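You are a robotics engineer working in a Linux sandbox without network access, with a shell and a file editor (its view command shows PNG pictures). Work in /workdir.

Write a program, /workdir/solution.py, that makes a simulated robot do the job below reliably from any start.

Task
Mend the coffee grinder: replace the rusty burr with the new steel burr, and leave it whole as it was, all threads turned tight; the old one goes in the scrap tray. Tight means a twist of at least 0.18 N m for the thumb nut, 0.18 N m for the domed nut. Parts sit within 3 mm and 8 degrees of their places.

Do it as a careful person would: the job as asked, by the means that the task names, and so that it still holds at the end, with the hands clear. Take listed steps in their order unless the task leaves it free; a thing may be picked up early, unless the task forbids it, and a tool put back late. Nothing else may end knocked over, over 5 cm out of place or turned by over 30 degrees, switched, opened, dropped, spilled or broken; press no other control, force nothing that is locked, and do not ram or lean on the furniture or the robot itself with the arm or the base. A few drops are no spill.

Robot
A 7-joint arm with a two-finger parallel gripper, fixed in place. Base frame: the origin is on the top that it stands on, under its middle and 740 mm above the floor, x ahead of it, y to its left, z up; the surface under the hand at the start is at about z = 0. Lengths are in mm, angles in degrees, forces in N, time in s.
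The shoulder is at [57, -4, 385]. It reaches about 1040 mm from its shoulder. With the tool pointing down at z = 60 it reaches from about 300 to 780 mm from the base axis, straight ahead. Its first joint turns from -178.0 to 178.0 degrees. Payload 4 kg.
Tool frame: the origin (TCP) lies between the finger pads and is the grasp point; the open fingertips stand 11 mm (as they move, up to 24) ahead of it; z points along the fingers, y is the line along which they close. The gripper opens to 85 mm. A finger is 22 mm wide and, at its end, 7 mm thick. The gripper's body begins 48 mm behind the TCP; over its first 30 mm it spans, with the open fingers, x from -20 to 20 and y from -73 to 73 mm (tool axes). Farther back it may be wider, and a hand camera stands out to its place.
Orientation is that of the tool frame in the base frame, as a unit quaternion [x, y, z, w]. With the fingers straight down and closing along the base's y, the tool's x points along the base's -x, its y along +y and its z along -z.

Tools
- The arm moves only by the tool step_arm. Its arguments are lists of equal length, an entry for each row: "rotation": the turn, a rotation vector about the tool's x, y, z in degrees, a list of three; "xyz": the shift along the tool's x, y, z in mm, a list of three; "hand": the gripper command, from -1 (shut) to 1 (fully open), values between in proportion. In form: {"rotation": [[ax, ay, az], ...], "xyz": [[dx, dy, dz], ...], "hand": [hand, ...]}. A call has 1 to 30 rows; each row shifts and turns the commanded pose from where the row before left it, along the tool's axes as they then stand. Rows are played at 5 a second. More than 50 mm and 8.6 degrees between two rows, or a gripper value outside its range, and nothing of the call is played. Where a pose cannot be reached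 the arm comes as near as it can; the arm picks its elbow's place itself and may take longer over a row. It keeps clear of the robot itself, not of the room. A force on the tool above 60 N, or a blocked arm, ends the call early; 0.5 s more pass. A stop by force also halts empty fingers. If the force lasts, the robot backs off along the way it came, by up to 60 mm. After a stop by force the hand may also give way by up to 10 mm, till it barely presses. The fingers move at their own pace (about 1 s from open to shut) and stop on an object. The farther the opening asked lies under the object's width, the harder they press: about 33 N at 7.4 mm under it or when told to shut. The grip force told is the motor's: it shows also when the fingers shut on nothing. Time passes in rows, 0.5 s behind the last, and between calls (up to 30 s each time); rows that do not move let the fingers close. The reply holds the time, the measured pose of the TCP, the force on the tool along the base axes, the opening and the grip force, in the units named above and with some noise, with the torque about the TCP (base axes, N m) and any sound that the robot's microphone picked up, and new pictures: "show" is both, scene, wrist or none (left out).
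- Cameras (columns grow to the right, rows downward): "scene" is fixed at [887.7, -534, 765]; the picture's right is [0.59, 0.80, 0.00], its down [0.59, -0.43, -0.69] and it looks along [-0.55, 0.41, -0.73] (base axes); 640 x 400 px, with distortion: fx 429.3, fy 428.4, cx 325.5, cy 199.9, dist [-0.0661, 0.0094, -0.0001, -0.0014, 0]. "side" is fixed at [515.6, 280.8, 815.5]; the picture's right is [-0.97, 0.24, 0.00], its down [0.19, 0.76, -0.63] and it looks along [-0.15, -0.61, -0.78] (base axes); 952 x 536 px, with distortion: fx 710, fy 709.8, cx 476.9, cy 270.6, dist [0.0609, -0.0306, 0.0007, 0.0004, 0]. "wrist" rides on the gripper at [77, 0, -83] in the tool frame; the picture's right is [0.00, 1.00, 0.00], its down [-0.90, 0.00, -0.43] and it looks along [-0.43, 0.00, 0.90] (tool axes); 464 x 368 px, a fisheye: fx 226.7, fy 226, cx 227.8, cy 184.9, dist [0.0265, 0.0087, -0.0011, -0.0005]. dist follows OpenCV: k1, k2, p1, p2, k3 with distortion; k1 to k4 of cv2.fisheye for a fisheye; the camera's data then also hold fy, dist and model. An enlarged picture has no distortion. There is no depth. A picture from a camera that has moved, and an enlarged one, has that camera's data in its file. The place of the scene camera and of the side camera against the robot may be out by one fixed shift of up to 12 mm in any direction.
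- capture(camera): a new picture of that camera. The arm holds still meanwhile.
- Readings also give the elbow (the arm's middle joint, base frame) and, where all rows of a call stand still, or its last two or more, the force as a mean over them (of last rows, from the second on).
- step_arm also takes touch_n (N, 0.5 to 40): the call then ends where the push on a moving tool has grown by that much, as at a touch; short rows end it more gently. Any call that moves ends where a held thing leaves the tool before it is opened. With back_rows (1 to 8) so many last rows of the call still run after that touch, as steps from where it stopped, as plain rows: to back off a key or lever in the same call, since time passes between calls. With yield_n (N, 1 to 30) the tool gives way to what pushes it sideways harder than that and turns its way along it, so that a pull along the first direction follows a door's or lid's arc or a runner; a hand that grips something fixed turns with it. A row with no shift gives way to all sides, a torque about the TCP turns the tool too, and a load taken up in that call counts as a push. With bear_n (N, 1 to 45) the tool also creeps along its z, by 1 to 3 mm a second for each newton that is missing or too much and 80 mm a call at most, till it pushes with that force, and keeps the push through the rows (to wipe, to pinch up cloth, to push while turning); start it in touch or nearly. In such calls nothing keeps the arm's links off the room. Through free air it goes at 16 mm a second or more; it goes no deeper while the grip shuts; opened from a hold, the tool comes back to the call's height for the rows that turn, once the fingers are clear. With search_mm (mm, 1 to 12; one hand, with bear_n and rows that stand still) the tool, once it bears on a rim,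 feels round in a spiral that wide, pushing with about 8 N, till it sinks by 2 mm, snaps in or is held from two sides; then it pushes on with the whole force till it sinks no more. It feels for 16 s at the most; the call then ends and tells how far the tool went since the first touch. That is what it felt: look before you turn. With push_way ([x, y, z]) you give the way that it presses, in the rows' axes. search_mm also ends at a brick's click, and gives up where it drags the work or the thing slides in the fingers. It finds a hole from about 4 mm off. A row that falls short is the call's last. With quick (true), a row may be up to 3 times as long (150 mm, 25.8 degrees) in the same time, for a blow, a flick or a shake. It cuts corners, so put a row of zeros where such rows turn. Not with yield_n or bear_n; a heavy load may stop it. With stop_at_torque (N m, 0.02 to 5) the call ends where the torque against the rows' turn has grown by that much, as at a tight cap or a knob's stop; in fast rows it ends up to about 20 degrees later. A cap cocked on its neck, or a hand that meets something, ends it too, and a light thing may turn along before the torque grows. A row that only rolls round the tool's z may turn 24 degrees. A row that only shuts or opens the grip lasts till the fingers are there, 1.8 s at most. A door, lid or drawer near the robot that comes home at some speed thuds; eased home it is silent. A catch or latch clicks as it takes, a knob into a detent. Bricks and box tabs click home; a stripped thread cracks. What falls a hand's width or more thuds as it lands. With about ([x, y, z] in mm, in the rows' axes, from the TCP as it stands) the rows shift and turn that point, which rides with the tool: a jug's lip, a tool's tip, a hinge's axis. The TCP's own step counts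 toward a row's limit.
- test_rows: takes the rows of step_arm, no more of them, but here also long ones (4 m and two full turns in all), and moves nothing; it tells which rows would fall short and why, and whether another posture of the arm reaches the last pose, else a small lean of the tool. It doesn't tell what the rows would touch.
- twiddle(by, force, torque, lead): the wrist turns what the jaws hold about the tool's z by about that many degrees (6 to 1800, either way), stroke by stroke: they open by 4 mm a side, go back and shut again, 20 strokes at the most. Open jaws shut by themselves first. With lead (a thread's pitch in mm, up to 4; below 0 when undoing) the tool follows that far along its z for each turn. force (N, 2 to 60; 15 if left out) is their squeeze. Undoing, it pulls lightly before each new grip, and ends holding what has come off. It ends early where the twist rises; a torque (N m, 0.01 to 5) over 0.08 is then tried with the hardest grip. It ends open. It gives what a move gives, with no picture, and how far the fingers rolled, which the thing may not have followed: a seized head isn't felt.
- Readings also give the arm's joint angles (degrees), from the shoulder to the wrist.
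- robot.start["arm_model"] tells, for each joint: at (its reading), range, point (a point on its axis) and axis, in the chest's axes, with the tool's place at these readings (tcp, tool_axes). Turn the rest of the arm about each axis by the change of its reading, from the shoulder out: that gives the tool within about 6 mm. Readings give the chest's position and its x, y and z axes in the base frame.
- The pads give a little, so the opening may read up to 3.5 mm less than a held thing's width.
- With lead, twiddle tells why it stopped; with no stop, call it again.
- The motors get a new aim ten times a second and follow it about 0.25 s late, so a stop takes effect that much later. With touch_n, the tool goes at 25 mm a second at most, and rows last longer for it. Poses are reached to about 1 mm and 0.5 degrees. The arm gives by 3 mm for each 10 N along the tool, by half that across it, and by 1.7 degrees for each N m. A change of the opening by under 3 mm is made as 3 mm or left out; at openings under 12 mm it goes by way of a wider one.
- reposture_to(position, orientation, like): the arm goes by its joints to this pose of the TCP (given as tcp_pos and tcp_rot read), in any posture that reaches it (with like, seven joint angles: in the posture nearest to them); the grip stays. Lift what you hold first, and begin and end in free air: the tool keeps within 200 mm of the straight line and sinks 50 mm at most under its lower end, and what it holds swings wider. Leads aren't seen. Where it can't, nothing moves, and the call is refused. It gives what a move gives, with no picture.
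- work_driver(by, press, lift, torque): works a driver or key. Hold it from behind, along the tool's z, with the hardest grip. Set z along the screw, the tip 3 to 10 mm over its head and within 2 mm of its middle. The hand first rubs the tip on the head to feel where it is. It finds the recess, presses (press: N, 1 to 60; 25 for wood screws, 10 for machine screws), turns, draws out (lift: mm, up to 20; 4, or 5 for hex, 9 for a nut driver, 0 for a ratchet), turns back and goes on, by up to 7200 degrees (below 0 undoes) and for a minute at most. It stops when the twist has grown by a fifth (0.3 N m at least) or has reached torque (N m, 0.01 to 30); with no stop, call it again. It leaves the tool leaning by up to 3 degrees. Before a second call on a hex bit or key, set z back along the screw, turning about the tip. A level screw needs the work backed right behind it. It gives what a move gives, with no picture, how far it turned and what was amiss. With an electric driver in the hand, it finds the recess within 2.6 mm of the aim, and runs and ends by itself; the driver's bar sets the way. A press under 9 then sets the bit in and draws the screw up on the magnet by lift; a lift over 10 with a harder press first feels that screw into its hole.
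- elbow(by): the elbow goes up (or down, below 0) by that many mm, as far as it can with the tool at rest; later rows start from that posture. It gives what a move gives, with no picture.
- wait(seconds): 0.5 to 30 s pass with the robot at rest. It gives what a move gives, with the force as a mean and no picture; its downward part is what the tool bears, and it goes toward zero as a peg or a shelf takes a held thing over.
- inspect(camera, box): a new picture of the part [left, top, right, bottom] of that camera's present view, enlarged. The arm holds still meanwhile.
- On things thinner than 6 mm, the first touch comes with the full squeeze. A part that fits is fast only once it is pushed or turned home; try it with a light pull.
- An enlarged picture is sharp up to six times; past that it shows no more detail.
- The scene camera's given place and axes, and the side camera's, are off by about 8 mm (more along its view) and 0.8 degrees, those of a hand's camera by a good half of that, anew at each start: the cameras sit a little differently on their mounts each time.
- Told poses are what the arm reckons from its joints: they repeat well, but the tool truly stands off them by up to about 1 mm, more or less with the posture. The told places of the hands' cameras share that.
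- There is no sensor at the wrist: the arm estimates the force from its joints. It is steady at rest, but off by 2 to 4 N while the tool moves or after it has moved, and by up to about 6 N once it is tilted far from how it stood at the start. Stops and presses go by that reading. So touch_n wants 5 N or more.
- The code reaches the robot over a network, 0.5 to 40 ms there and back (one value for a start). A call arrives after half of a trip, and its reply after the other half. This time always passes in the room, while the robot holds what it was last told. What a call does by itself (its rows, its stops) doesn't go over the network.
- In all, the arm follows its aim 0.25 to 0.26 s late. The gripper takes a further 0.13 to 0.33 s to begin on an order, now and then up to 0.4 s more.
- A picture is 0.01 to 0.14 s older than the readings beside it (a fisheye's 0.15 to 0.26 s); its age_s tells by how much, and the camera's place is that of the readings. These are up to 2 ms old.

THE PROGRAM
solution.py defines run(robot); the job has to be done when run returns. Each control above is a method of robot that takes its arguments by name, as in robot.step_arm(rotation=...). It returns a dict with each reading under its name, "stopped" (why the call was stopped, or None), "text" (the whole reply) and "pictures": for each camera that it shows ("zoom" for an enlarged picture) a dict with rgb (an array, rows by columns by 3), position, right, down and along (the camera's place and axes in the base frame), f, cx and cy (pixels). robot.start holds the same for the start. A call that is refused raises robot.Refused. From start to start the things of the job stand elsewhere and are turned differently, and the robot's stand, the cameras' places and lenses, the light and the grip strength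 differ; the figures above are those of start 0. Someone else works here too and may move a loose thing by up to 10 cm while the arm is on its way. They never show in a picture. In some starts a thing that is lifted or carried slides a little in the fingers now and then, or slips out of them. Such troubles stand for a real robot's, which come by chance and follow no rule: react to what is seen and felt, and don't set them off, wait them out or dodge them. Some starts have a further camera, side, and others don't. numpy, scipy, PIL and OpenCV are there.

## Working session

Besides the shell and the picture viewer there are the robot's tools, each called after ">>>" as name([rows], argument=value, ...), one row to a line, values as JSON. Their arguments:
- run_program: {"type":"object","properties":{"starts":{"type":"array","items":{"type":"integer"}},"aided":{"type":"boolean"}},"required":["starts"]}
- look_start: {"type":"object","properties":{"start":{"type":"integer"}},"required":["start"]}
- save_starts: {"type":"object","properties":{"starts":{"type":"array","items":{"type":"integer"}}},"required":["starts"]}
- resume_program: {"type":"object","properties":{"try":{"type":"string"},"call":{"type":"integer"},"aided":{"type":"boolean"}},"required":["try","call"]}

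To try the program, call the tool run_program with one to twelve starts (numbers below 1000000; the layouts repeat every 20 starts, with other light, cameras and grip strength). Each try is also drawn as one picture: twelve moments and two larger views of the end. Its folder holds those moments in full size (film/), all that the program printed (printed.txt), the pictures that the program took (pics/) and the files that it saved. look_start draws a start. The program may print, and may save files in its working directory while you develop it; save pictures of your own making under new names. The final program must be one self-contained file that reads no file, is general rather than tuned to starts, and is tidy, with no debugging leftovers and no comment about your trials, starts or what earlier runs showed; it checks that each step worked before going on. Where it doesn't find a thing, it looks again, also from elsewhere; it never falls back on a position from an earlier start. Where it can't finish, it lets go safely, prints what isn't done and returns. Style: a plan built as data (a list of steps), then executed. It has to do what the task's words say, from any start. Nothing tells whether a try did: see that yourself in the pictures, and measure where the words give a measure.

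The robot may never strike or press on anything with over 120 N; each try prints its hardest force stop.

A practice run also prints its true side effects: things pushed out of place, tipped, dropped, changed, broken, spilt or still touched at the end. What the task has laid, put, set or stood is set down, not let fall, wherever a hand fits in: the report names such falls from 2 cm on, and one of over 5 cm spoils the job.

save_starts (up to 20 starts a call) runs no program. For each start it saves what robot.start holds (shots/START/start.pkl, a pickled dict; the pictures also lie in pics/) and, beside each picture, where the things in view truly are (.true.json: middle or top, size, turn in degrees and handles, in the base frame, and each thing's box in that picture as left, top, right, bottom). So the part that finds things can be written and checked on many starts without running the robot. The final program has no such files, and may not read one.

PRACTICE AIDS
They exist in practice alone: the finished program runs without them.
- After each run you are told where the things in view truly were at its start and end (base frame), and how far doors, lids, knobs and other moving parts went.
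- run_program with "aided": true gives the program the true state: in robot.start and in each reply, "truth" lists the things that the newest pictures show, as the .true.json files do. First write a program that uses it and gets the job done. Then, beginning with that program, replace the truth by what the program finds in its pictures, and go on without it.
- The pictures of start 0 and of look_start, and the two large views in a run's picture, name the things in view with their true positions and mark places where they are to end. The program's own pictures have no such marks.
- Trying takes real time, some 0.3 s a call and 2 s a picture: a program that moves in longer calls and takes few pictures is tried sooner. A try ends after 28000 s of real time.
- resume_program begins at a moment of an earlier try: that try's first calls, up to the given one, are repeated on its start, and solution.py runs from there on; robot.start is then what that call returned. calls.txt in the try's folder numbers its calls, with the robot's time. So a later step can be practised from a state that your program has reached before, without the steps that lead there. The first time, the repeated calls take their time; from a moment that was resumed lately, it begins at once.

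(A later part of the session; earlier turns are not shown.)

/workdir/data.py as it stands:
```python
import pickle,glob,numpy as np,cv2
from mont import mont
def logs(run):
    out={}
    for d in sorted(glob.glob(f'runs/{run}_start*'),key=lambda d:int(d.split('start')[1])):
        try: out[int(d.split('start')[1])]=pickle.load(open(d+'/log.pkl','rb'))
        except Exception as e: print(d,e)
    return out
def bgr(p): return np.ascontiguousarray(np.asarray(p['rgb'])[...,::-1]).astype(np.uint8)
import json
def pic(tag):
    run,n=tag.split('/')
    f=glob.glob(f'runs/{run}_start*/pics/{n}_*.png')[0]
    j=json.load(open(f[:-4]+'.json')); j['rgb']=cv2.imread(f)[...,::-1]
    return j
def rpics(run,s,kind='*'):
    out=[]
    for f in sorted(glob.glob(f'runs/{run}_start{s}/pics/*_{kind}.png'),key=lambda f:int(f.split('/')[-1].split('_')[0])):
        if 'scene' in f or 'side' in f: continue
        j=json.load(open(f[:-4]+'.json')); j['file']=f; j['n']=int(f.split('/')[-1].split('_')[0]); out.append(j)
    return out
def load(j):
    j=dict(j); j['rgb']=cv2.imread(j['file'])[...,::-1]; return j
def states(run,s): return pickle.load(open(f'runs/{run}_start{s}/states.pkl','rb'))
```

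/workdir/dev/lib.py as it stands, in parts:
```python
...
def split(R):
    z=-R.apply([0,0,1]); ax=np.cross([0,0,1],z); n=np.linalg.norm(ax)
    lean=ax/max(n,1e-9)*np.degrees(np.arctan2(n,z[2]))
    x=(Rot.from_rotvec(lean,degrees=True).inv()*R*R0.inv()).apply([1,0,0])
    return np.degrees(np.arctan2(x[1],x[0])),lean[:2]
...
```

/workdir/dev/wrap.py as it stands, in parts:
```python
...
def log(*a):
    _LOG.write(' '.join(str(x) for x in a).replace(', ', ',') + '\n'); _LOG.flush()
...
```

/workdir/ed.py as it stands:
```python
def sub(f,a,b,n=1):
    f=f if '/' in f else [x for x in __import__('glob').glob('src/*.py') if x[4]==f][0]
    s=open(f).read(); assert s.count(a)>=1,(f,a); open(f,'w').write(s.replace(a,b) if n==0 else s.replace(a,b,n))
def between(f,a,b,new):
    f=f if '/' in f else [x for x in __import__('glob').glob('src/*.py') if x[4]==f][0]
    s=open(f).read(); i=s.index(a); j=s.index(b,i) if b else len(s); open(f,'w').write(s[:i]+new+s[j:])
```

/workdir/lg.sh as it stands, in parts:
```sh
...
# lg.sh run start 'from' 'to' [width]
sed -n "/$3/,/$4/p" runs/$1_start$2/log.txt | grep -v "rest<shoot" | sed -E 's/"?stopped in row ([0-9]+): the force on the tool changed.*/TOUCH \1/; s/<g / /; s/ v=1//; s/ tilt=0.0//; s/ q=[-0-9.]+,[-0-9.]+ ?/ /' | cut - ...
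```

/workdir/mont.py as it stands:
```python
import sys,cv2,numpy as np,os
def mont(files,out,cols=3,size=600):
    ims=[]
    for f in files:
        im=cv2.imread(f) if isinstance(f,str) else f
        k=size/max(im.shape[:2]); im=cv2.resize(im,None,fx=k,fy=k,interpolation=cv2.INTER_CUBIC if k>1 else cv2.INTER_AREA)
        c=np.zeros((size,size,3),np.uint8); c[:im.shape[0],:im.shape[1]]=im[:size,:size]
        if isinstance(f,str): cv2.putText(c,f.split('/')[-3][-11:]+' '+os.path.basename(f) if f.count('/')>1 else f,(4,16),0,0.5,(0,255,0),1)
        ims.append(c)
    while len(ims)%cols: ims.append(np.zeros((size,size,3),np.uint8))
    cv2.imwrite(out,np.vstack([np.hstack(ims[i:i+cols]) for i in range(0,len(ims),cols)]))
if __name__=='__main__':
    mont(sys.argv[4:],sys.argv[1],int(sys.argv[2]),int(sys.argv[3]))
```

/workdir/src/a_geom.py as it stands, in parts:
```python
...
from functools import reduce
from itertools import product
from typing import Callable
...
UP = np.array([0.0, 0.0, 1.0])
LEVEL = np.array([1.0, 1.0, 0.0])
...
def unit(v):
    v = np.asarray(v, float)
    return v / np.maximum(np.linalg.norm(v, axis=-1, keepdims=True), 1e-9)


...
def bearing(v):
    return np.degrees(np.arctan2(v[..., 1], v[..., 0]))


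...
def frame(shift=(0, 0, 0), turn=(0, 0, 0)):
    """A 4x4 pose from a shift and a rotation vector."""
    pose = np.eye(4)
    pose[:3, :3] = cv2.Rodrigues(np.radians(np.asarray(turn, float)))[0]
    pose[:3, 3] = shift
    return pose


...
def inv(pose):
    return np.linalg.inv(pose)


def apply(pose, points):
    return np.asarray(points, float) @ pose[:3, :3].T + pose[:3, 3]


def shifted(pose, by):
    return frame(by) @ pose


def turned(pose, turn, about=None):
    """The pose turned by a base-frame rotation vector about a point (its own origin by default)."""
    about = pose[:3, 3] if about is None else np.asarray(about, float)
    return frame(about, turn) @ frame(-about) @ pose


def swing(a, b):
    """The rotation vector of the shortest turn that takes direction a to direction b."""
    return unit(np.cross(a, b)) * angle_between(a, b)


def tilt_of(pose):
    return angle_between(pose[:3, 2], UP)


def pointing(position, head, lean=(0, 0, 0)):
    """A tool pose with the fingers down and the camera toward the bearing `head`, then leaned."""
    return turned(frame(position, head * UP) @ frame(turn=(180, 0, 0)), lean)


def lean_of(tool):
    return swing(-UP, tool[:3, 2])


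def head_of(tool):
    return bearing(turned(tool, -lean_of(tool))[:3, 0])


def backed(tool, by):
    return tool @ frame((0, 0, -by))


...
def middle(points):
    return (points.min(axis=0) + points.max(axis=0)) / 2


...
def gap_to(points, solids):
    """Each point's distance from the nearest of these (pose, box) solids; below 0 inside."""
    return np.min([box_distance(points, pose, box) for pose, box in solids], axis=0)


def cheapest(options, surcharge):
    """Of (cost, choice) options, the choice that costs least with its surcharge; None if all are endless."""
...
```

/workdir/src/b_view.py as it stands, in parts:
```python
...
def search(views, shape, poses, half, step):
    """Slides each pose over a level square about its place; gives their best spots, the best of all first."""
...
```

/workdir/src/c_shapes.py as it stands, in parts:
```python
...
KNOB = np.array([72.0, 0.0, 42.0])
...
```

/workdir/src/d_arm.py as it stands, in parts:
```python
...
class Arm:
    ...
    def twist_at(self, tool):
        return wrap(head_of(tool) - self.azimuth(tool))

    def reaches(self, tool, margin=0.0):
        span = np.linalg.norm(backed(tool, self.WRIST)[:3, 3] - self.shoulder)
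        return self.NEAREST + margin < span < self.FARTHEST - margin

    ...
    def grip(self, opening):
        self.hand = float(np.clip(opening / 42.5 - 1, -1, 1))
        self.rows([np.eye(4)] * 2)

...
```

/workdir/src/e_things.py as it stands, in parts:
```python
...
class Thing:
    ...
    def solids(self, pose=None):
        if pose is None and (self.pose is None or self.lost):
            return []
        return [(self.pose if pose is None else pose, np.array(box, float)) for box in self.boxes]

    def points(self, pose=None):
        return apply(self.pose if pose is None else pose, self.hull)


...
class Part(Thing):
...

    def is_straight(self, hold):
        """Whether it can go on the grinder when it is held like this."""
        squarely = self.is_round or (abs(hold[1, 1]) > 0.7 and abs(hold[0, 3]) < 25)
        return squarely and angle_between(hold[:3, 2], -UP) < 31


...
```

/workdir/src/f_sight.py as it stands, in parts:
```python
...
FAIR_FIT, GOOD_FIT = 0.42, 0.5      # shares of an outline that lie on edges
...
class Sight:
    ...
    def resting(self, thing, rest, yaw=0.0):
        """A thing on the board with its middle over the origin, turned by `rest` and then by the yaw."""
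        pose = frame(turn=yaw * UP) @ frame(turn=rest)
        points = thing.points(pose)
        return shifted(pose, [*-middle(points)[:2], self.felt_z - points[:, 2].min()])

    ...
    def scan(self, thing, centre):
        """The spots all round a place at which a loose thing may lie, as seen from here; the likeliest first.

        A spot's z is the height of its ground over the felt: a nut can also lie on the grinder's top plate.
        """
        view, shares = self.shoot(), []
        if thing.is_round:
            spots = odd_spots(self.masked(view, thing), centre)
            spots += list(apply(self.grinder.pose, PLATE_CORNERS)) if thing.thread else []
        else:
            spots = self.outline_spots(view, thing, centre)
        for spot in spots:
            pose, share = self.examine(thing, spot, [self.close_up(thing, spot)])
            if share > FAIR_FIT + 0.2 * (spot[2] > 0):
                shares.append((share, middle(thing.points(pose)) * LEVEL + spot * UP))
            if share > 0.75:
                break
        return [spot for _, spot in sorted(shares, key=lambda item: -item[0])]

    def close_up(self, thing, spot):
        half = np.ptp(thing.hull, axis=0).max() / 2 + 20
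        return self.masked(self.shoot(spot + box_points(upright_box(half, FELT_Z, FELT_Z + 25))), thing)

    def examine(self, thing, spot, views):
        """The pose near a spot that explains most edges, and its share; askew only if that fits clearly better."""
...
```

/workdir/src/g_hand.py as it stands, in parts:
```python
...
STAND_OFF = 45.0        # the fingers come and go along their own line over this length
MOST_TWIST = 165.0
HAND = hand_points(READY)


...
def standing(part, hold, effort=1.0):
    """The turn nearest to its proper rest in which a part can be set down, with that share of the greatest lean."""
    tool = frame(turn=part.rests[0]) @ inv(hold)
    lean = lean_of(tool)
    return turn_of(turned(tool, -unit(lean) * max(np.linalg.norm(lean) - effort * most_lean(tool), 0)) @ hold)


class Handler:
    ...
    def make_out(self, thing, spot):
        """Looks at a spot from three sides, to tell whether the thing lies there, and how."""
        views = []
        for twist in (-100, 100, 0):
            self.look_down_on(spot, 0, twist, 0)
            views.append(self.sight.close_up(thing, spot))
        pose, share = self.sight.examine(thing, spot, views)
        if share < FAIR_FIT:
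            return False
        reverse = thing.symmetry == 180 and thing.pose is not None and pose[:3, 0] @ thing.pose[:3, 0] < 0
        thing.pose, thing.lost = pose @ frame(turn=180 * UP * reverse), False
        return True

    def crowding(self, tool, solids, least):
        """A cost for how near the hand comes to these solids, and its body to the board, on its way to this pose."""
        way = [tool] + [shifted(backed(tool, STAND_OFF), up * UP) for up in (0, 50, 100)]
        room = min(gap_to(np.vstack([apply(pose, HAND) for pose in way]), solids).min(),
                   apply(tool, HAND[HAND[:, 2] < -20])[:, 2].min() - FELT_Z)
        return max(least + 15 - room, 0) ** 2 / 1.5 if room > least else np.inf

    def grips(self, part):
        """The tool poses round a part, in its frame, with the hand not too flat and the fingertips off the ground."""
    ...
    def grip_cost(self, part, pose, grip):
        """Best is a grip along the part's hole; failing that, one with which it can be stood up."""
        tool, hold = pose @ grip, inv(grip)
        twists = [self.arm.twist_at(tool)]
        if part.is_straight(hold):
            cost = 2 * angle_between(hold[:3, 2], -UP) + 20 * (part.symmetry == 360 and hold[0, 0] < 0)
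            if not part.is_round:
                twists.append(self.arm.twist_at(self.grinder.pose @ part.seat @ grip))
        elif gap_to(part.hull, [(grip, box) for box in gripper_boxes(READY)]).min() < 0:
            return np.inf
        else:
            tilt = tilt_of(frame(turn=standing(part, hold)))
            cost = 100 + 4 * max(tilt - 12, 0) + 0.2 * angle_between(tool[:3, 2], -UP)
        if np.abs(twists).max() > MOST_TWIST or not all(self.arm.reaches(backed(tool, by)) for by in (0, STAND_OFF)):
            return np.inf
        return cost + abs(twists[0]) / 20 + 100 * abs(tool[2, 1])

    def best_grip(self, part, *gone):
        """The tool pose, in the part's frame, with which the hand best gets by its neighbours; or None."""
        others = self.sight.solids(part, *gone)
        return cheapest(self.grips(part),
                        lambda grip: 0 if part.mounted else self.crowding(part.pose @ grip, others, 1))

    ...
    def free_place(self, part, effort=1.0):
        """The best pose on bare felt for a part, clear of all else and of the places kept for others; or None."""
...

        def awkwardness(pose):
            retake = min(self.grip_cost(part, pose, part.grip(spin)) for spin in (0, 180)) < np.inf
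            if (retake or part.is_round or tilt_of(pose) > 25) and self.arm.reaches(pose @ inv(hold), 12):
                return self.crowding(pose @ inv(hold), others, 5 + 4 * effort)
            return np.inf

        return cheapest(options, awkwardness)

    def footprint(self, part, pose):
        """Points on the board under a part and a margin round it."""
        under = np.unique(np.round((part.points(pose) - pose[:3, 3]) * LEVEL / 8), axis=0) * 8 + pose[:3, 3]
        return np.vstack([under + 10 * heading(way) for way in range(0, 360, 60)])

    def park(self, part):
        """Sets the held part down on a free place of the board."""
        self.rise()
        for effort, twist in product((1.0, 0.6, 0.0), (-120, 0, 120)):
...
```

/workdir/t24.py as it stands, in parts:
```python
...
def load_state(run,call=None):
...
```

View /workdir/runs/028_start29/film.png

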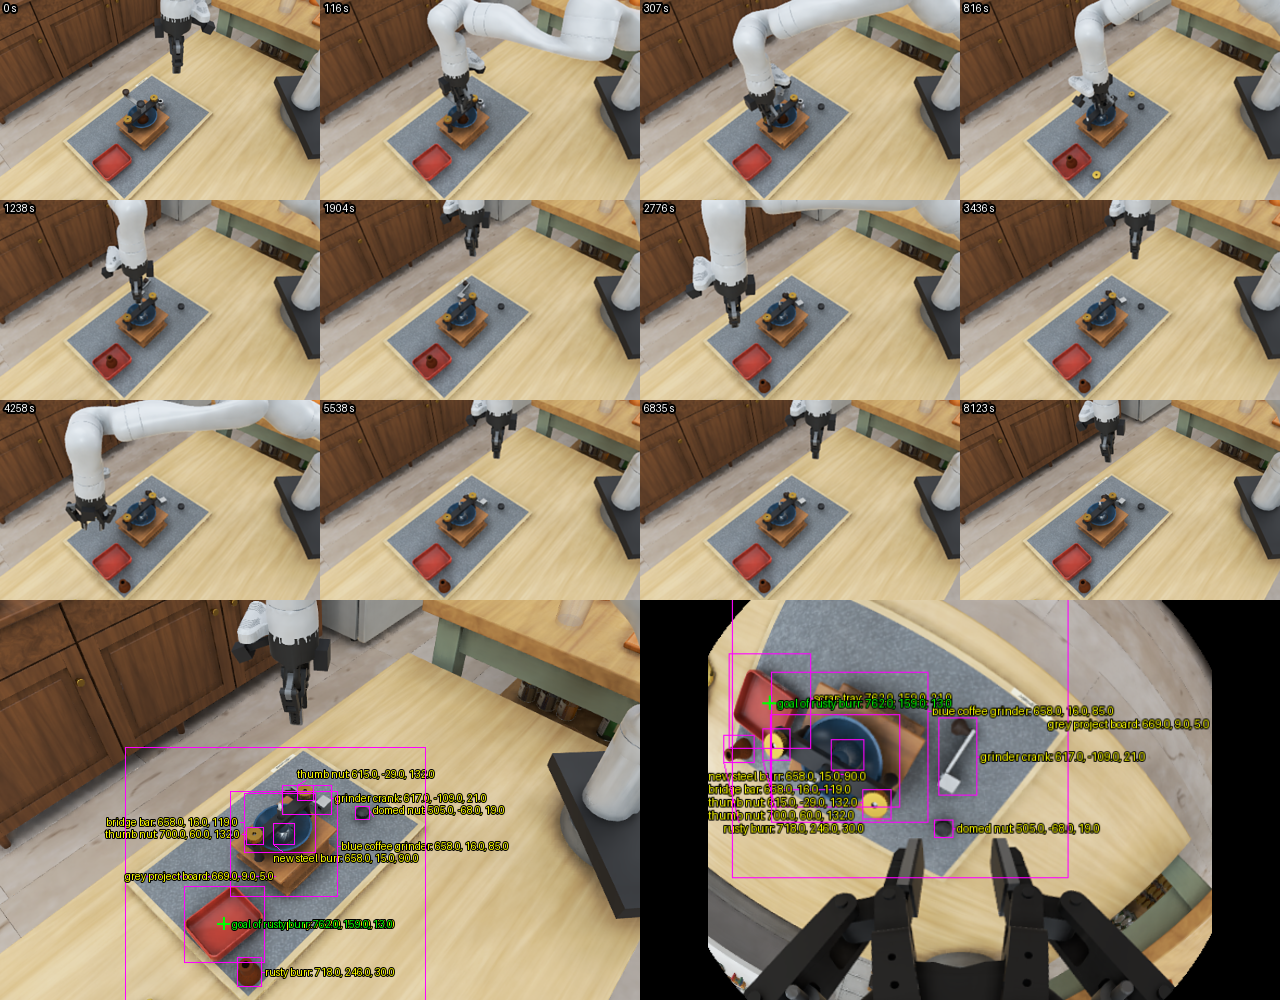

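```bash
cd /workdir && sed -n 951,2800p runs/028_start29/log.txt | grep -n "exam crank.* 3 \|close_on\|let_go\|see_held\|!!" | sed -E 's/<g / /; s/ v=1//; s/ q=[-0-9.]+,[-0-9.]+ ?/ /; s/F=\[[^]]*\] T=[-0-9.]* //' | cut -c1-190 | head -90
```

```text
31:   exam crank [652.0,-185.0] 3 0.66 ([651.0,-185.0,18.0],90)
49:977 t=1399.8 grip<close_on<pick n=2  p=[652.7,-227.8,36.5] h=-36.4 l=[5.8,9.1] o=24.1 
55:984 t=1409.8 rest<shoot<see_held wait {'seconds': 0.5} p=[588.0,-194.2,79.6] h=-27.6 l=[-9.7,-49.0] o=24.1 
56:   fit#217 see_held<set_down<park crank q=0.80 x=[0.48,-0.05,-0.92,-1.21,-0.2] at=[607.22,-114.32,44.11] yaw=-111.8 tilt=32.2 hold=[-47.16,-71.7,25.36]
59:988 t=1416.3 grip<let_go<set_down n=2  p=[622.5,-202.1,46.3] h=-27.7 l=[-9.5,-48.2] o=38.4 
88:   exam crank [790.0,124.0] 3 0.4 ([798.0,127.0,13.0],90)
97:   exam crank [771.0,104.0] 3 0.43 ([780.0,120.0,17.0],90)
128:   exam crank [1135.0,-139.0] 3 0.0 False
135:   exam crank [656.0,-156.0] 3 0.59 ([649.0,-167.0,20.0],90)
151:1087 t=1801.8 grip<close_on<pick n=2  p=[650.8,-208.6,36.9] h=-35.1 l=[5.0,8.5] o=24.1 
157:1094 t=1812.3 rest<shoot<see_held wait {'seconds': 0.5} p=[588.1,-194.7,79.6] h=-27.3 l=[-9.7,-49.3] o=24.1 
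158:   fit#225 see_held<set_down<park crank q=0.74 x=[2.85,-0.03,-1.62,-3.79,-0.33] at=[609.5,-115.97,43.15] yaw=-111.2 tilt=29.4 hold=[-46.06,-71.35,27.81]
161:1098 t=1818.6 grip<let_go<set_down n=2  p=[621.4,-200.7,46.6] h=-27.7 l=[-8.0,-45.7] o=38.4 
188:   exam crank [653.0,-168.0] 3 0.66 ([652.0,-168.0,19.0],90)
205:1142 t=1978.5 grip<close_on<pick n=2  p=[654.2,-209.8,36.3] h=-34.3 l=[4.6,7.6] o=23.5 
211:1149 t=1988.9 rest<shoot<see_held wait {'seconds': 0.5} p=[609.2,-216.5,79.4] h=2.4 l=[16.4,-47.3] o=23.5 
212:   fit#232 see_held<set_down<park crank q=0.86 x=[-0.48,0.14,-0.08,0.29,0.04] at=[584.28,-137.59,45.42] yaw=-81.8 tilt=33.9 hold=[-47.33,-72.17,23.52]
215:1153 t=1995.3 grip<let_go<set_down n=2  p=[641.4,-204.7,45.3] h=2.8 l=[16.0,-47.8] o=38.4 
242:   exam crank [652.0,-161.0] 3 0.63 ([652.0,-160.0,19.0],90)
262:1200 t=2169.0 grip<close_on<pick n=2  p=[670.1,-197.3,36.6] h=-5.9 l=[-0.2,10.1] o=23.5 
268:1207 t=2179.0 rest<shoot<see_held wait {'seconds': 0.5} p=[608.7,-205.9,79.5] h=2.8 l=[16.3,-47.2] o=23.5 
269:   fit#239 see_held<set_down<park crank q=0.87 x=[-0.21,-0.05,-0.13,-0.92,0.13] at=[584.37,-127.36,44.86] yaw=-81.3 tilt=32.5 hold=[-46.84,-71.94,24.33]
272:1211 t=2185.5 grip<let_go<set_down n=2  p=[640.9,-195.0,45.3] h=2.3 l=[16.2,-46.5] o=38.4 
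287:   exam crank [653.0,-150.0] 3 0.65 ([652.0,-150.0,19.0],90)
306:1245 t=2268.0 grip<close_on<pick n=2  p=[673.2,-186.7,36.4] h=-2.3 l=[-0.4,9.8] o=24.1 
312:1252 t=2278.1 rest<shoot<see_held wait {'seconds': 0.5} p=[648.0,-202.2,79.4] h=32.7 l=[37.9,-32.9] o=24.1 
313:   fit#246 see_held<set_down<park crank q=0.80 x=[-0.59,0.04,0.13,0.41,-0.17] at=[587.21,-146.41,44.97] yaw=-51.8 tilt=33.5 hold=[-47.17,-72.13,23.79]
316:1256 t=2284.4 grip<let_go<set_down n=2  p=[670.9,-176.9,46.2] h=32.9 l=[37.9,-33.2] o=38.4 
345:   exam crank [790.0,125.0] 3 0.44 ([790.0,129.0,18.0],90)
360:1300 t=2467.9 grip<close_on<pick n=2  p=[763.1,159.7,63.1] h=15.9 l=[1.2,-4.1] o=21.6 
366:1307 t=2476.4 rest<shoot<see_held wait {'seconds': 0.5} p=[712.5,245.0,104.0] h=16.2 l=[1.5,-4.2] o=20.7 
367:   fit#253 see_held<set_down<park rusty_burr q=0.89 x=[0.24,-0.02,-0.51,-0.19] at=[714.06,245.71,52.78] yaw=61.2 tilt=0.5 hold=[-2.28,0.02,51.19]
370:1311 t=2482.6 grip<let_go<set_down n=2  p=[715.8,245.3,59.2] h=16.2 l=[0.8,-3.8] o=38.4 
391:   exam crank [658.0,-132.0] 3 0.62 ([657.0,-133.0,18.0],90)
408:1348 t=2562.8 grip<close_on<pick n=2  p=[693.2,-152.6,36.8] h=26.6 l=[-4.8,8.2] o=24.1 
415:1356 t=2575.1 rest<shoot<see_held wait {'seconds': 0.5} p=[608.4,-183.2,79.8] h=32.7 l=[37.7,-32.8] o=24.1 
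416:   fit#263 see_held<set_down<park crank q=0.88 x=[-0.18,0.11,0.1,0.42,0.12] at=[547.97,-127.08,45.12] yaw=-51.6 tilt=33.6 hold=[-46.99,-72.14,24.34]
419:1360 t=2581.6 grip<let_go<set_down n=2  p=[630.2,-157.5,45.9] h=32.5 l=[38.0,-33.3] o=38.4 
448:   exam crank [791.0,126.0] 3 0.43 ([791.0,122.0,10.0],90)
449:!! Trouble('the crank could not be stood up') fetch < put_on < g
480:   exam crank [721.0,59.0] 3 0.0 False
487:   exam crank [721.0,58.0] 3 0.0 False
512:   exam crank [619.0,-111.0] 3 0.66 ([620.0,-111.0,19.0],90)
531:1478 t=3136.0 grip<close_on<pick n=2  p=[649.2,-133.2,36.4] h=29.6 l=[10.1,-19.5] o=23.5 
533:!! Trouble('the crank slipped out of the fingers') check_hold < call < rows < move < go < pick < fetch < put_on < g
565:   exam crank [615.0,-114.0] 3 0.62 ([615.0,-114.0,19.0],90)
584:1529 t=3322.7 grip<close_on<pick n=2  p=[644.5,-137.6,35.2] h=25.2 l=[6.3,-14.6] o=23.5 
590:1536 t=3331.2 rest<shoot<see_held wait {'seconds': 0.5} p=[606.8,-178.3,71.8] h=25.2 l=[33.2,-37.3] o=23.5 
591:   fit#279 see_held<set_down<park crank q=0.50 x=[-0.01,0.02,0.5,0.12,-0.05] at=[542.68,-125.46,52.0] yaw=-59.2 tilt=56.7 hold=[-45.66,-72.12,2.97]
594:1540 t=3338.3 grip<let_go<set_down n=2  p=[631.0,-154.5,36.0] h=25.6 l=[33.6,-37.4] o=38.4 
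623:   exam crank [790.0,126.0] 3 0.0 False
632:   exam crank [791.0,126.0] 3 0.44 ([791.0,122.0,12.0],90)
661:   exam crank [711.0,54.0] 3 0.0 False
668:   exam crank [721.0,59.0] 3 0.0 False
690:   exam crank [607.0,-124.0] 3 0.64 ([607.0,-124.0,19.0],90)
708:1664 t=3908.1 grip<close_on<pick n=2  p=[641.9,-143.4,37.3] h=29.5 l=[0.7,-2.8] o=23.5 
714:1671 t=3917.7 rest<shoot<see_held wait {'seconds': 0.5} p=[597.6,-180.6,77.2] h=29.7 l=[35.7,-35.1] o=23.5 
715:   fit#287 see_held<set_down<park crank q=0.57 x=[-0.54,-0.02,-0.0,-0.24,0.18] at=[534.42,-127.28,47.68] yaw=-54.6 tilt=44.1 hold=[-48.13,-72.03,14.17]
718:1675 t=3923.4 grip<let_go<set_down n=2  p=[622.1,-155.6,45.2] h=29.5 l=[35.7,-34.7] o=38.4 
745:   exam crank [607.0,-114.0] 3 0.65 ([607.0,-114.0,19.0],90)
761:1718 t=4101.0 grip<close_on<pick n=2  p=[638.9,-135.4,35.7] h=28.6 l=[5.1,-9.7] o=23.5 
767:1725 t=4110.1 rest<shoot<see_held wait {'seconds': 0.5} p=[606.6,-178.8,73.5] h=26.9 l=[34.3,-36.2] o=23.5 
768:   fit#294 see_held<set_down<park crank q=0.55 x=[0.2,0.07,0.14,0.43,-0.02] at=[542.81,-125.73,50.09] yaw=-57.5 tilt=53.0 hold=[-46.7,-72.08,7.63]
771:1729 t=4117.4 grip<let_go<set_down n=2  p=[631.2,-155.4,35.8] h=26.8 l=[34.3,-37.1] o=38.4 
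800:   exam crank [790.0,126.0] 3 0.41 ([794.0,135.0,7.0],90)
807:   exam crank [608.0,-125.0] 3 0.6 ([607.0,-124.0,19.0],90)
826:1786 t=4326.7 grip<close_on<pick n=2  p=[642.1,-143.7,36.6] h=29.8 l=[0.6,-2.6] o=23.5 
832:1793 t=4336.2 rest<shoot<see_held wait {'seconds': 0.5} p=[621.8,-167.5,76.4] h=44.6 l=[43.6,-24.4] o=23.5 
833:   fit#301 see_held<set_down<park crank q=0.68 x=[-0.85,-0.04,0.44,-0.44,0.18] at=[546.67,-132.54,47.73] yaw=-39.5 tilt=43.9 hold=[-47.93,-72.13,13.69]
836:1797 t=4342.3 grip<let_go<set_down n=2  p=[640.5,-137.3,43.9] h=44.3 l=[43.1,-24.6] o=38.4 
863:   exam crank [614.0,-105.0] 3 0.64 ([614.0,-104.0,19.0],90)
879:1840 t=4519.3 grip<close_on<pick n=2  p=[571.7,-92.7,35.8] h=-136.3 l=[-2.6,0.9] o=22.1 
881:!! Trouble('the crank slipped out of the fingers') check_hold < call < rows < move < go < pick < fetch < put_on < g
913:   exam crank [613.0,-110.0] 3 0.6 ([612.0,-109.0,18.0],90)
929:1888 t=4691.7 grip<close_on<pick n=2  p=[646.9,-122.9,35.3] h=43.7 l=[4.0,-4.7] o=23.5 
935:1895 t=4700.7 rest<shoot<see_held wait {'seconds': 0.5} p=[618.3,-169.5,70.3] h=43.3 l=[43.0,-25.2] o=23.5 
936:   fit#316 see_held<set_down<park crank q=0.57 x=[-0.97,0.1,0.08,-0.12,0.04] at=[545.22,-133.24,47.45] yaw=-41.0 tilt=48.6 hold=[-43.09,-72.2,10.42]
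939:1899 t=4706.9 grip<let_go<set_down n=2  p=[636.9,-139.3,38.6] h=43.3 l=[42.9,-25.1] o=38.4 
968:   exam crank [788.0,124.0] 3 0.41 ([794.0,135.0,9.0],90)
977:   exam crank [791.0,126.0] 3 0.42 ([796.0,125.0,18.0],90)
1002:   exam crank [609.0,-109.0] 3 0.61 ([609.0,-110.0,19.0],90)
1019:1984 t=5057.9 grip<close_on<pick n=2  p=[643.2,-124.2,36.4] h=42.2 l=[0.5,-1.9] o=23.5 
1025:1991 t=5067.1 rest<shoot<see_held wait {'seconds': 0.5} p=[619.3,-170.4,72.5] h=44.4 l=[43.6,-25.0] o=23.5 
1026:   fit#323 see_held<set_down<park crank q=0.69 x=[-0.89,-0.02,0.18,-0.66,-0.01] at=[547.67,-132.57,46.93] yaw=-39.9 tilt=43.2 hold=[-42.64,-72.1,14.13]
1029:1995 t=5073.4 grip<let_go<set_down n=2  p=[637.6,-138.4,40.4] h=44.4 l=[43.3,-24.1] o=38.4 
1056:   exam crank [611.0,-107.0] 3 0.66 ([610.0,-106.0,19.0],90)
1073:2039 t=5257.5 grip<close_on<pick n=2  p=[645.7,-121.4,37.8] h=38.7 l=[9.4,-13.4] o=23.5 
1079:2046 t=5267.0 rest<shoot<see_held wait {'seconds': 0.5} p=[619.9,-166.7,73.7] h=40.4 l=[41.8,-27.0] o=23.5 
1080:   fit#330 see_held<set_down<park crank q=0.45 x=[0.37,0.05,0.74,0.13,0.05] at=[544.46,-131.65,52.95] yaw=-43.8 tilt=56.9 hold=[-46.04,-72.18,4.67]
1083:2050 t=5273.2 grip<let_go<set_down n=2  p=[638.4,-138.2,41.8] h=40.1 l=[41.7,-27.7] o=38.4 
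```

```bash
cd /workdir && cat > rel.py <<'E'
import glob,re,sys,collections
R=collections.defaultdict(list)
for f in sorted(sum([glob.glob(f'runs/{p}*/log.txt') for p in sys.argv[1:]],[])):
    L=open(f).read().split('\n')
    for i,l in enumerate(L):
        if 'see_held<set_down' in l and 'fit#' in l:
            part=l.split()[2]; tilt=float(re.search(r'tilt=([0-9.]+)',l).group(1))
            lean=re.search(r'l=(\[[^\]]*\])',L[i-1]); lean=round(sum(x*x for x in eval(lean.group(1)))**.5) if lean else -1
            if lean<20: continue
            out=None
            for x in L[i+1:i+200]:
                if 'close_on' in x: break
                m=re.search(r'exam .* 3 ([0-9.]+) \(\[.*\],(\d+)\)',x)
                if m and float(m.group(1))>.5: out=int(m.group(2)); break
                m=re.search(r"MADE True.*'tilt': ?(\d+)",x)
                if m: out=int(m.group(1)); break
            R[part].append((round(tilt),out,lean,f[5:8]+'/'+f.split('start')[1].split('/')[0]))
for p,v in R.items(): print(p,' '.join(f'{a}>{b}' for a,b,c,d in sorted(v,key=lambda x:x[0])))
E
python3 rel.py 019 02; grep -h "MADE" runs/019*/log.txt runs/021*/log.txt | head -3 | cut -c1-250; cat t18.py; cat t26.py | head -30
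```

```text
crank 14>16 18>16 28>90 29>16 29>16 29>90 32>90 32>90 34>90 34>None 34>90 36>90 36>None 43>90 44>None 44>90 44>90 44>90 47>90 48>90 48>90 49>90 49>90 53>90 57>90 57>90 58>90 61>90 70>90 106>90
domed_nut 10>0 12>0 42>46 101>89 101>89 101>89 101>89 102>89 102>89
thumb_nut 0>None 0>None 38>90 53>0 102>0 102>90 102>90
MADE True ([1.0,-268.0,29.0],0) true {'name': 'new steel burr','centre': [1.0,-268.0,30.0],'size': [39.0,37.0,42.0],'yaw': 34.0,'tilt': 0,'foot_top_z': [9.0,51.0]}
MADE False False true {'name': 'new steel burr','centre': [453.0,230.0,27.0],'size': [39.0,37.0,42.0],'yaw': -103.0,'tilt': 27,'foot_top_z': [-2.0,56.0]}
MADE False False true {'name': 'new steel burr','centre': [453.0,230.0,27.0],'size': [39.0,37.0,42.0],'yaw': -103.0,'tilt': 27,'foot_top_z': [-2.0,56.0]}
from dd import *
import sys,time
from mont import mont
from multiprocessing import Pool
D=load_drops(); cv2.setNumThreads(1)
def one(i):
    r=D[i]; out=f"{i} {r['part'][:6]} T{r['truth']['tilt']}"; ims=[]; V={}
    for k in (1,2,3):
        S,th,c=sight_for(r,k); V[k]=S.masked(r['v'][k],th)
    for ks in ((1,),(1,2,3)):
        t=time.time()
        pose,share=S.examine(th,c*LEVEL+[5,-4,0],[V[k] for k in ks])
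        if pose is None: out+=' | none'; bad=True
        else:
            e=np.linalg.norm(apply(pose,middle(th.hull))-c); bad=(abs(tilt_of(pose)-r['truth']['tilt'])>8 or e>4 or share<0.55) if len(ks)>1 else e>14
            out+=f" | {'*'*int(bad)}t{tilt_of(pose):.0f} q{share:.2f} e{e:.0f}"
        if bad:
          for k in ks[-2:]:
            im=draw(V[k],[(th.shape,pose)] if pose is not None else [],1); cv2.putText(im,f"{i}.{k}",(5,40),0,1.4,(255,0,255),3); ims.append(im)
    return out+f' {time.time()-t:.0f}s',ims
ids=[int(a) for a in sys.argv[1:]] or [i for i,r in enumerate(D) if r['truth']['centre'][2]<40 and i not in (55,15,64,4)]
R=Pool(2).map(one,ids,1)
print('\n'.join(o for o,_ in R)); ims=[m for _,l in R for m in l]
if ims: mont(ims[:24],'v/a.png',6,260)
from dd import *
def load(run):
    out=[]
    for f in sorted(glob.glob(f'runs/{run}_start*/drops.pkl')):
        for r in pickle.load(open(f,'rb')):
            if r['truth'] is None or not r['views']: continue
            r['f']=f; r['v']=[]
            for d in r['views']:
                v=View.__new__(View); v.rgb=cv2.imdecode(d['jpg'],1)[...,::-1].astype(np.float32)
                for k in ('told','pose','focal','centre','model','dist'): setattr(v,k,d[k])
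                v.blocks=[]; v.tool=d['tool']; v.opening=d['opening']; r['v'].append(v)
            out.append(r)
    return out
if __name__=='__main__':
    D=load('019'); ims=[cv2.resize(r['v'][k].rgb[...,::-1].astype(np.uint8),(330,330)) for r in D for k in (1,5)]
    E=load_drops(); ims+=[cv2.resize(E[56]['v'][2].rgb[...,::-1].astype(np.uint8),(330,330))]
    F=pickle.load(open('runs/018_start34/fits.pkl','rb')); ims.append(cv2.resize(cv2.imdecode(F[128],1),(330,330)))
    cv2.imwrite('v/a.png',np.vstack([np.hstack(ims[:4]),np.hstack(ims[4:8])]))
```

```bash
cd /workdir && timeout 570 python3 t18.py > t18_before.txt; awk '{print $2,$3,$(NF-3),$(NF-2),$(NF-1)}' t18_before.txt | sort -k4 | head -24 | tr '\n' ';'; grep -c . t18_before.txt; grep '\*' t18_before.txt
```

```text
new bu *t102 q0.46 e1;domed T89 t90 q0.57 e1;domed T0 t0 q0.58 e2;domed T89 t90 q0.63 e2;domed T89 t90 q0.67 e1;first T90 t90 q0.68 e2;bridge T0 t0 q0.69 e1;bridge T0 t0 q0.69 e1;first T32 t33 q0.69 e1;domed T180 t180 q0.71 e1;new bu t102 q0.71 e1;new bu t102 q0.71 e1;second T90 t90 q0.71 e1;new bu t102 q0.71 e2;bridge T0 t0 q0.72 e1;domed T0 t5 q0.73 e2;bridge T0 t0 q0.74 e1;bridge T0 t0 q0.75 e1;bridge T0 t0 q0.75 e3;new bu t102 q0.76 e1;rusty T87 t87 q0.78 e0;bridge T0 t0 q0.78 e1;crank T75 t77 q0.78 e2;crank T90 t90 q0.78 e2;60
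28 new bu T102 | t102 q0.59 e1 | *t102 q0.46 e1 6s
```

```bash
cd /workdir && cat > /tmp/e3.py <<'E'
from ed import *
sub('e','''    def is_straight(self, hold):''','''    def askew(self, pose):
        """The turn that would bring it from this pose to its proper rest."""
        return swing(pose[:3, :3] @ frame(turn=self.rests[0])[2, :3], UP)

    def is_straight(self, hold):''')
sub('g','''            tilt = tilt_of(frame(turn=standing(part, hold)))
            cost = 100 + 4 * max(tilt - 12, 0)''','''            tilt = np.linalg.norm(part.askew(frame(turn=standing(part, hold))))
            cost = 100 + 4 * max(tilt - 12, 0)''')
between('g','        def awkwardness(pose):','    def footprint(','''        def awkwardness(pose):
            if not self.arm.reaches(pose @ inv(hold), 12):
                return np.inf
            return self.crowding(pose @ inv(hold), others, 5 + 4 * effort) + self.retake_cost(part, pose, hold, others)

        return cheapest(options, awkwardness)

    def retake_cost(self, part, pose, hold, others):
        """A cost for taking a part up again; one that will fall back needs room for the hand to lean the other way."""
        tool, left = pose @ inv(hold), part.askew(pose)
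        if np.linalg.norm(left) > TOPPLE:
            again = pointing(tool[:3, 3], head_of(tool), -30 * unit(left))
            return min(self.crowding(again, others, 1) if self.arm.reaches(again, 15) else np.inf, 400)
        return 0 if part.is_round or min(self.grip_cost(part, pose, part.grip(s)) for s in (0, 180)) < np.inf else np.inf

''')
sub('g','''MOST_TWIST = 165.0
''','''MOST_TWIST = 165.0
TOPPLE = 20.0           # a part that is let go farther than this from its proper rest may fall over
''')
sub('g','''        if share < FAIR_FIT:
            return False
        reverse''','''        if share < (FAIR_FIT if thing.is_round else GOOD_FIT):
            return False
        reverse''')
sub('f','''        for spot in spots:
            pose, share = self.examine(thing, spot, [self.close_up(thing, spot)])''','''        for spot in chain([centre * LEVEL] if thing.lost else [], spots):
            pose, share = self.examine(thing, spot, [self.close_up(thing, spot)])''')
sub('a','from itertools import product','from itertools import chain, product')
E
PYTHONPATH=/workdir python3 /tmp/e3.py; awk 'length>120' src/*.py; cat > t30.py <<'E'
from t24 import *
import time
def sim(H,p,n=4,verbose=True):
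    """offline: pick, choose place, predict fall"""
    for i in range(n):
        t=time.time(); g=H.best_grip(p)
        if g is None: return 'nogrip',i
        tool=p.pose@g; H.arm.reading=dict(tcp_pos=tool[:3,3],tcp_rot=Rot.from_matrix(tool[:3,:3]).as_quat(),opening=22)
        if p.is_straight(inv(g)): return 'ok',i
        p.hold=inv(g); P=None
        for e in (1,.6,0):
            P=H.free_place(p,e)
            if P is not None: break
        if P is None: return 'noplace',i
        T=P@g; left=p.askew(P); L=np.linalg.norm(left)
        if verbose: print(' pick lean',round(np.linalg.norm(lean_of(tool))),'tw',round(H.arm.twist_at(tool)),'-> effort',e,np.round(middle(p.points(P))),'lean',np.round(lean_of(T)[:2]),'tw',round(H.arm.twist_at(T)),'left',round(L),'%.0fs'%(time.time()-t))
        p.hold=None
        rests=p.rests[:1] if L<23 else [r for r in p.rests[1:] if r[1] not in (26,45)]
        sw=min((swing(P[:3,:3]@frame(turn=r)[2,:3],UP) for r in rests),key=np.linalg.norm)
        if p.is_round and L>=23:
            want=min((r[1] for r in rests),key=lambda a:abs(a-L)); sw=unit(left)*(L-want)
        pts=p.points(P); Q=turned(P,sw,pts[pts[:,2].argmin()]); p.pose=shifted(Q,(H.sight.felt_z-p.points(Q)[:,2].min())*UP)
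    return 'many',n
if __name__=='__main__':
    H=load_state('028_start29',929); p=H.things['crank']; p.lost=False
    for rest in p.rests[1:3]:
        p.pose=shifted(H.sight.resting(p,rest,-125),(651,-185,0)); print(sim(H,p))
E
python3 t30.py
```

```text
        return 0 if part.is_round or min(self.grip_cost(part, pose, part.grip(s)) for s in (0, 180)) < np.inf else np.inf
[0, 50, 158, 187, 312, 432, 461, 487, 531, 576, 744, 914, 929, 1393, 1481, 1843, 2318, 2793]
 pick lean 30 tw 165 -> effort 1 [ 637. -175.   30.] lean [50. -7.] tw 120 left 11 1s
('ok', 1)
 pick lean 10 tw -14 -> effort 1 [ 617. -175.   32.] lean [ 38. -33.] tw 52 left 30 2s
 pick lean 14 tw 48 -> effort 1 [ 627. -165.   32.] lean [ 45. -21.] tw 66 left 27 1s
 pick lean 2 tw 61 -> effort 1 [ 627. -155.   31.] lean [ 44. -24.] tw 62 left 38 2s
 pick lean 2 tw 59 -> effort 1 [ 637. -155.   30.] lean [ 44. -25.] tw 61 left 42 2s
('many', 4)
```

```bash
cd /workdir && python3 - <<'E'
from t30 import *
H=load_state('028_start29',929); p=H.things['crank']; p.lost=False
p.pose=shifted(H.sight.resting(p,p.rests[2],-125),(651,-185,0))
g=H.best_grip(p); tool=p.pose@g; H.arm.reading=dict(tcp_pos=tool[:3,3],tcp_rot=Rot.from_matrix(tool[:3,:3]).as_quat(),opening=22); p.hold=inv(g)
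import devv
c0=devv.cheapest
def ch(options,s):
    options=list(options); print(len(options))
    by={}
    for c,P in options: by.setdefault(round(bearing(P[:3,0])),[]).append((c,P))
    o=H.sight.solids(p)
    for y,l in sorted(by.items()):
        r=[(round(c),round(H.crowding(P@g,o,9),0) if H.arm.reaches(P@g,12) else -1,round(H.retake_cost(p,P,p.hold,o)),np.round(middle(p.points(P))[:2]).tolist()) for c,P in l]
        ok=[x for x in r if 0<=x[1]<1e9]
        print(y,len(l),len(ok),sum(x[1]<0 for x in r),min(ok,key=lambda x:sum(x[:3])) if ok else None)
    return c0(options,s)
devv.cheapest=ch
H.free_place(p)
im=(H.sight.bare*120).astype(np.uint8); im[gap_to(H.sight.ground+12*UP,H.sight.solids(p))<0]=255
cv2.imwrite('v/bare.png',cv2.resize(im[::-1],None,fx=3,fy=3,interpolation=0))
E
```

```text
[0, 50, 158, 187, 312, 432, 461, 487, 531, 576, 744, 914, 929, 1393, 1481, 1843, 2318, 2793]
1537
-172 81 5 20 (388, 0.0, 0, [487.0, -15.0])
-157 127 31 0 (111, np.float64(0.0), 0, [617.0, -165.0])
-142 164 67 2 (114, 0.0, 0, [597.0, -155.0])
-127 96 32 0 (109, 0.0, 0, [587.0, -145.0])
-112 69 28 2 (105, 0.0, 0, [577.0, -145.0])
-97 67 35 0 (105, 0.0, 0, [577.0, -145.0])
-82 65 45 0 (101, 0.0, 0, [577.0, -155.0])
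-67 52 42 0 (84, 0.0, 0, [597.0, -155.0])
-52 51 47 0 (63, 0.0, 0, [617.0, -175.0])
-37 57 40 17 (66, 0.0, 0, [607.0, -195.0])
-22 45 13 32 (105, 0.0, 400, [607.0, -165.0])
-7 55 1 53 (279, np.float64(60.0), 400, [587.0, -105.0])
8 76 0 71 None
23 120 0 106 None
38 159 0 143 None
53 71 0 71 None
128 33 0 14 None
143 50 1 15 (485, np.float64(149.0), 0, [507.0, -15.0])
158 47 1 13 (486, np.float64(91.0), 0, [507.0, -25.0])
173 52 1 15 (463, 0.0, 0, [497.0, -15.0])
```

View /workdir/v/bare.png

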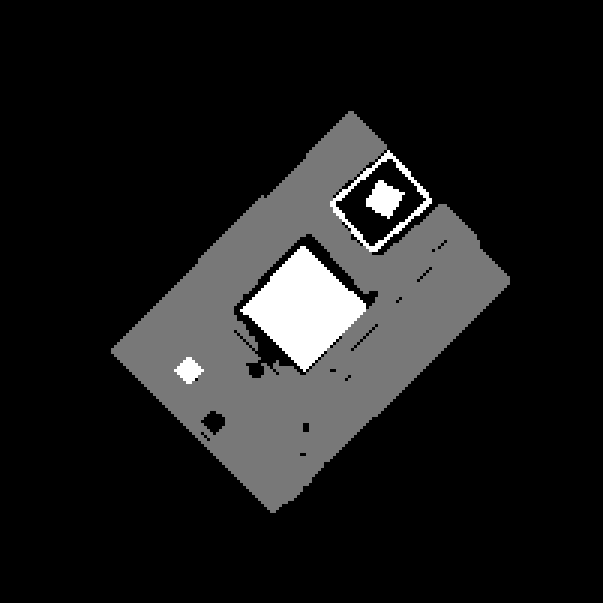

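```bash
cd /workdir && python3 - <<'E'
from t30 import *
H=load_state('028_start29',929); p=H.things['crank']; p.lost=False
p.pose=shifted(H.sight.resting(p,p.rests[2],-125),(651,-185,0))
sim(H,p,1); print(np.round(middle(p.points())),np.round(apply(p.pose,KNOB)))
o=H.sight.solids(p)
for c,g in H.grips(p):
    T=p.pose@g
    if abs(g[0,3]-72)<1 and abs(H.arm.twist_at(T))<90 and abs(c-H.grip_cost(p,p.pose,g))<1 or (c==np.inf and abs(g[0,3]-72)<1 and abs(H.arm.twist_at(T))<90): print(np.round(lean_of(T)[:2]),round(H.arm.twist_at(T)),np.round(c),np.round(H.crowding(T,o,1)),[round(np.linalg.norm(backed(T,310+b)[:3,3]-H.arm.shoulder)) for b in (0,45)],end='; ')
E
```

```text
[0, 50, 158, 187, 312, 432, 461, 487, 531, 576, 744, 914, 929, 1393, 1481, 1843, 2318, 2793]
 pick lean 10 tw -14 -> effort 1 [ 617. -175.   32.] lean [ 38. -33.] tw 52 left 30 2s
[ 630. -161.   20.] [ 662. -183.   20.]
[ 26. -43.] 49 inf 0.0 [523, 505]; [ 26. -43.] 49 inf 0.0 [522, 504]; [ 24. -39.] 49 inf 0.0 [524, 506]; [ 24. -39.] 49 inf 0.0 [522, 504]; [ 22. -36.] 49 383.0 0.0 [526, 509]; [ 22. -36.] 49 inf 0.0 [524, 507]; [ 20. -32.] 49 367.0 0.0 [530, 513]; [ 20. -32.] 49 inf 0.0 [528, 511]; [ 18. -29.] 49 351.0 0.0 [536, 520]; [ 18. -29.] 49 inf 0.0 [534, 518]; [ 16. -26.] 48 335.0 0.0 [543, 528]; [ 16. -26.] 49 inf 0.0 [541, 526]; [ 14. -22.] 48 319.0 0.0 [552, 538]; [ 14. -22.] 49 inf 0.0 [549, 536]; [ 11. -19.] 48 303.0 0.0 [561, 550]; [  9. -15.] 48 287.0 0.0 [573, 562]; [  7. -12.] 48 271.0 0.0 [585, 576]; [ 5. -9.] 48 255.0 0.0 [598, 591]; [ 3. -5.] 48 239.0 0.0 [612, 607]; [ 1. -2.] 48 222.0 0.0 [626, 624]; [-1.  2.] 48 207.0 0.0 [641, 641]; [-3.  5.] 48 193.0 0.0 [657, 659]; [-5.  9.] 48 178.0 0.0 [673, 677]; [-7. 12.] 48 163.0 0.0 [690, 696]; [-9. 15.] 48 inf 0.0 [706, 715]; [-9. 15.] 48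 inf 0.0 [702, 711]; [-9. 15.] 47 inf 0.0 [710, 718]; [-11.  19.] 48 inf 0.0 [723, 733]; [-11.  19.] 48 inf 0.0 [719, 729]; [-11.  19.] 47 inf 0.0 [726, 737]; [-14.  22.] 47 inf 0.0 [739, 752]; [-14.  22.] 48 inf 0.0 [735, 748]; [-14.  22.] 47 inf 0.0 [743, 756]; [-16.  26.] 47 inf 0.0 [756, 770]; [-16.  26.] 48 inf 0.0 [752, 766]; [-16.  26.] 47 inf 0.0 [760, 774]; 
```

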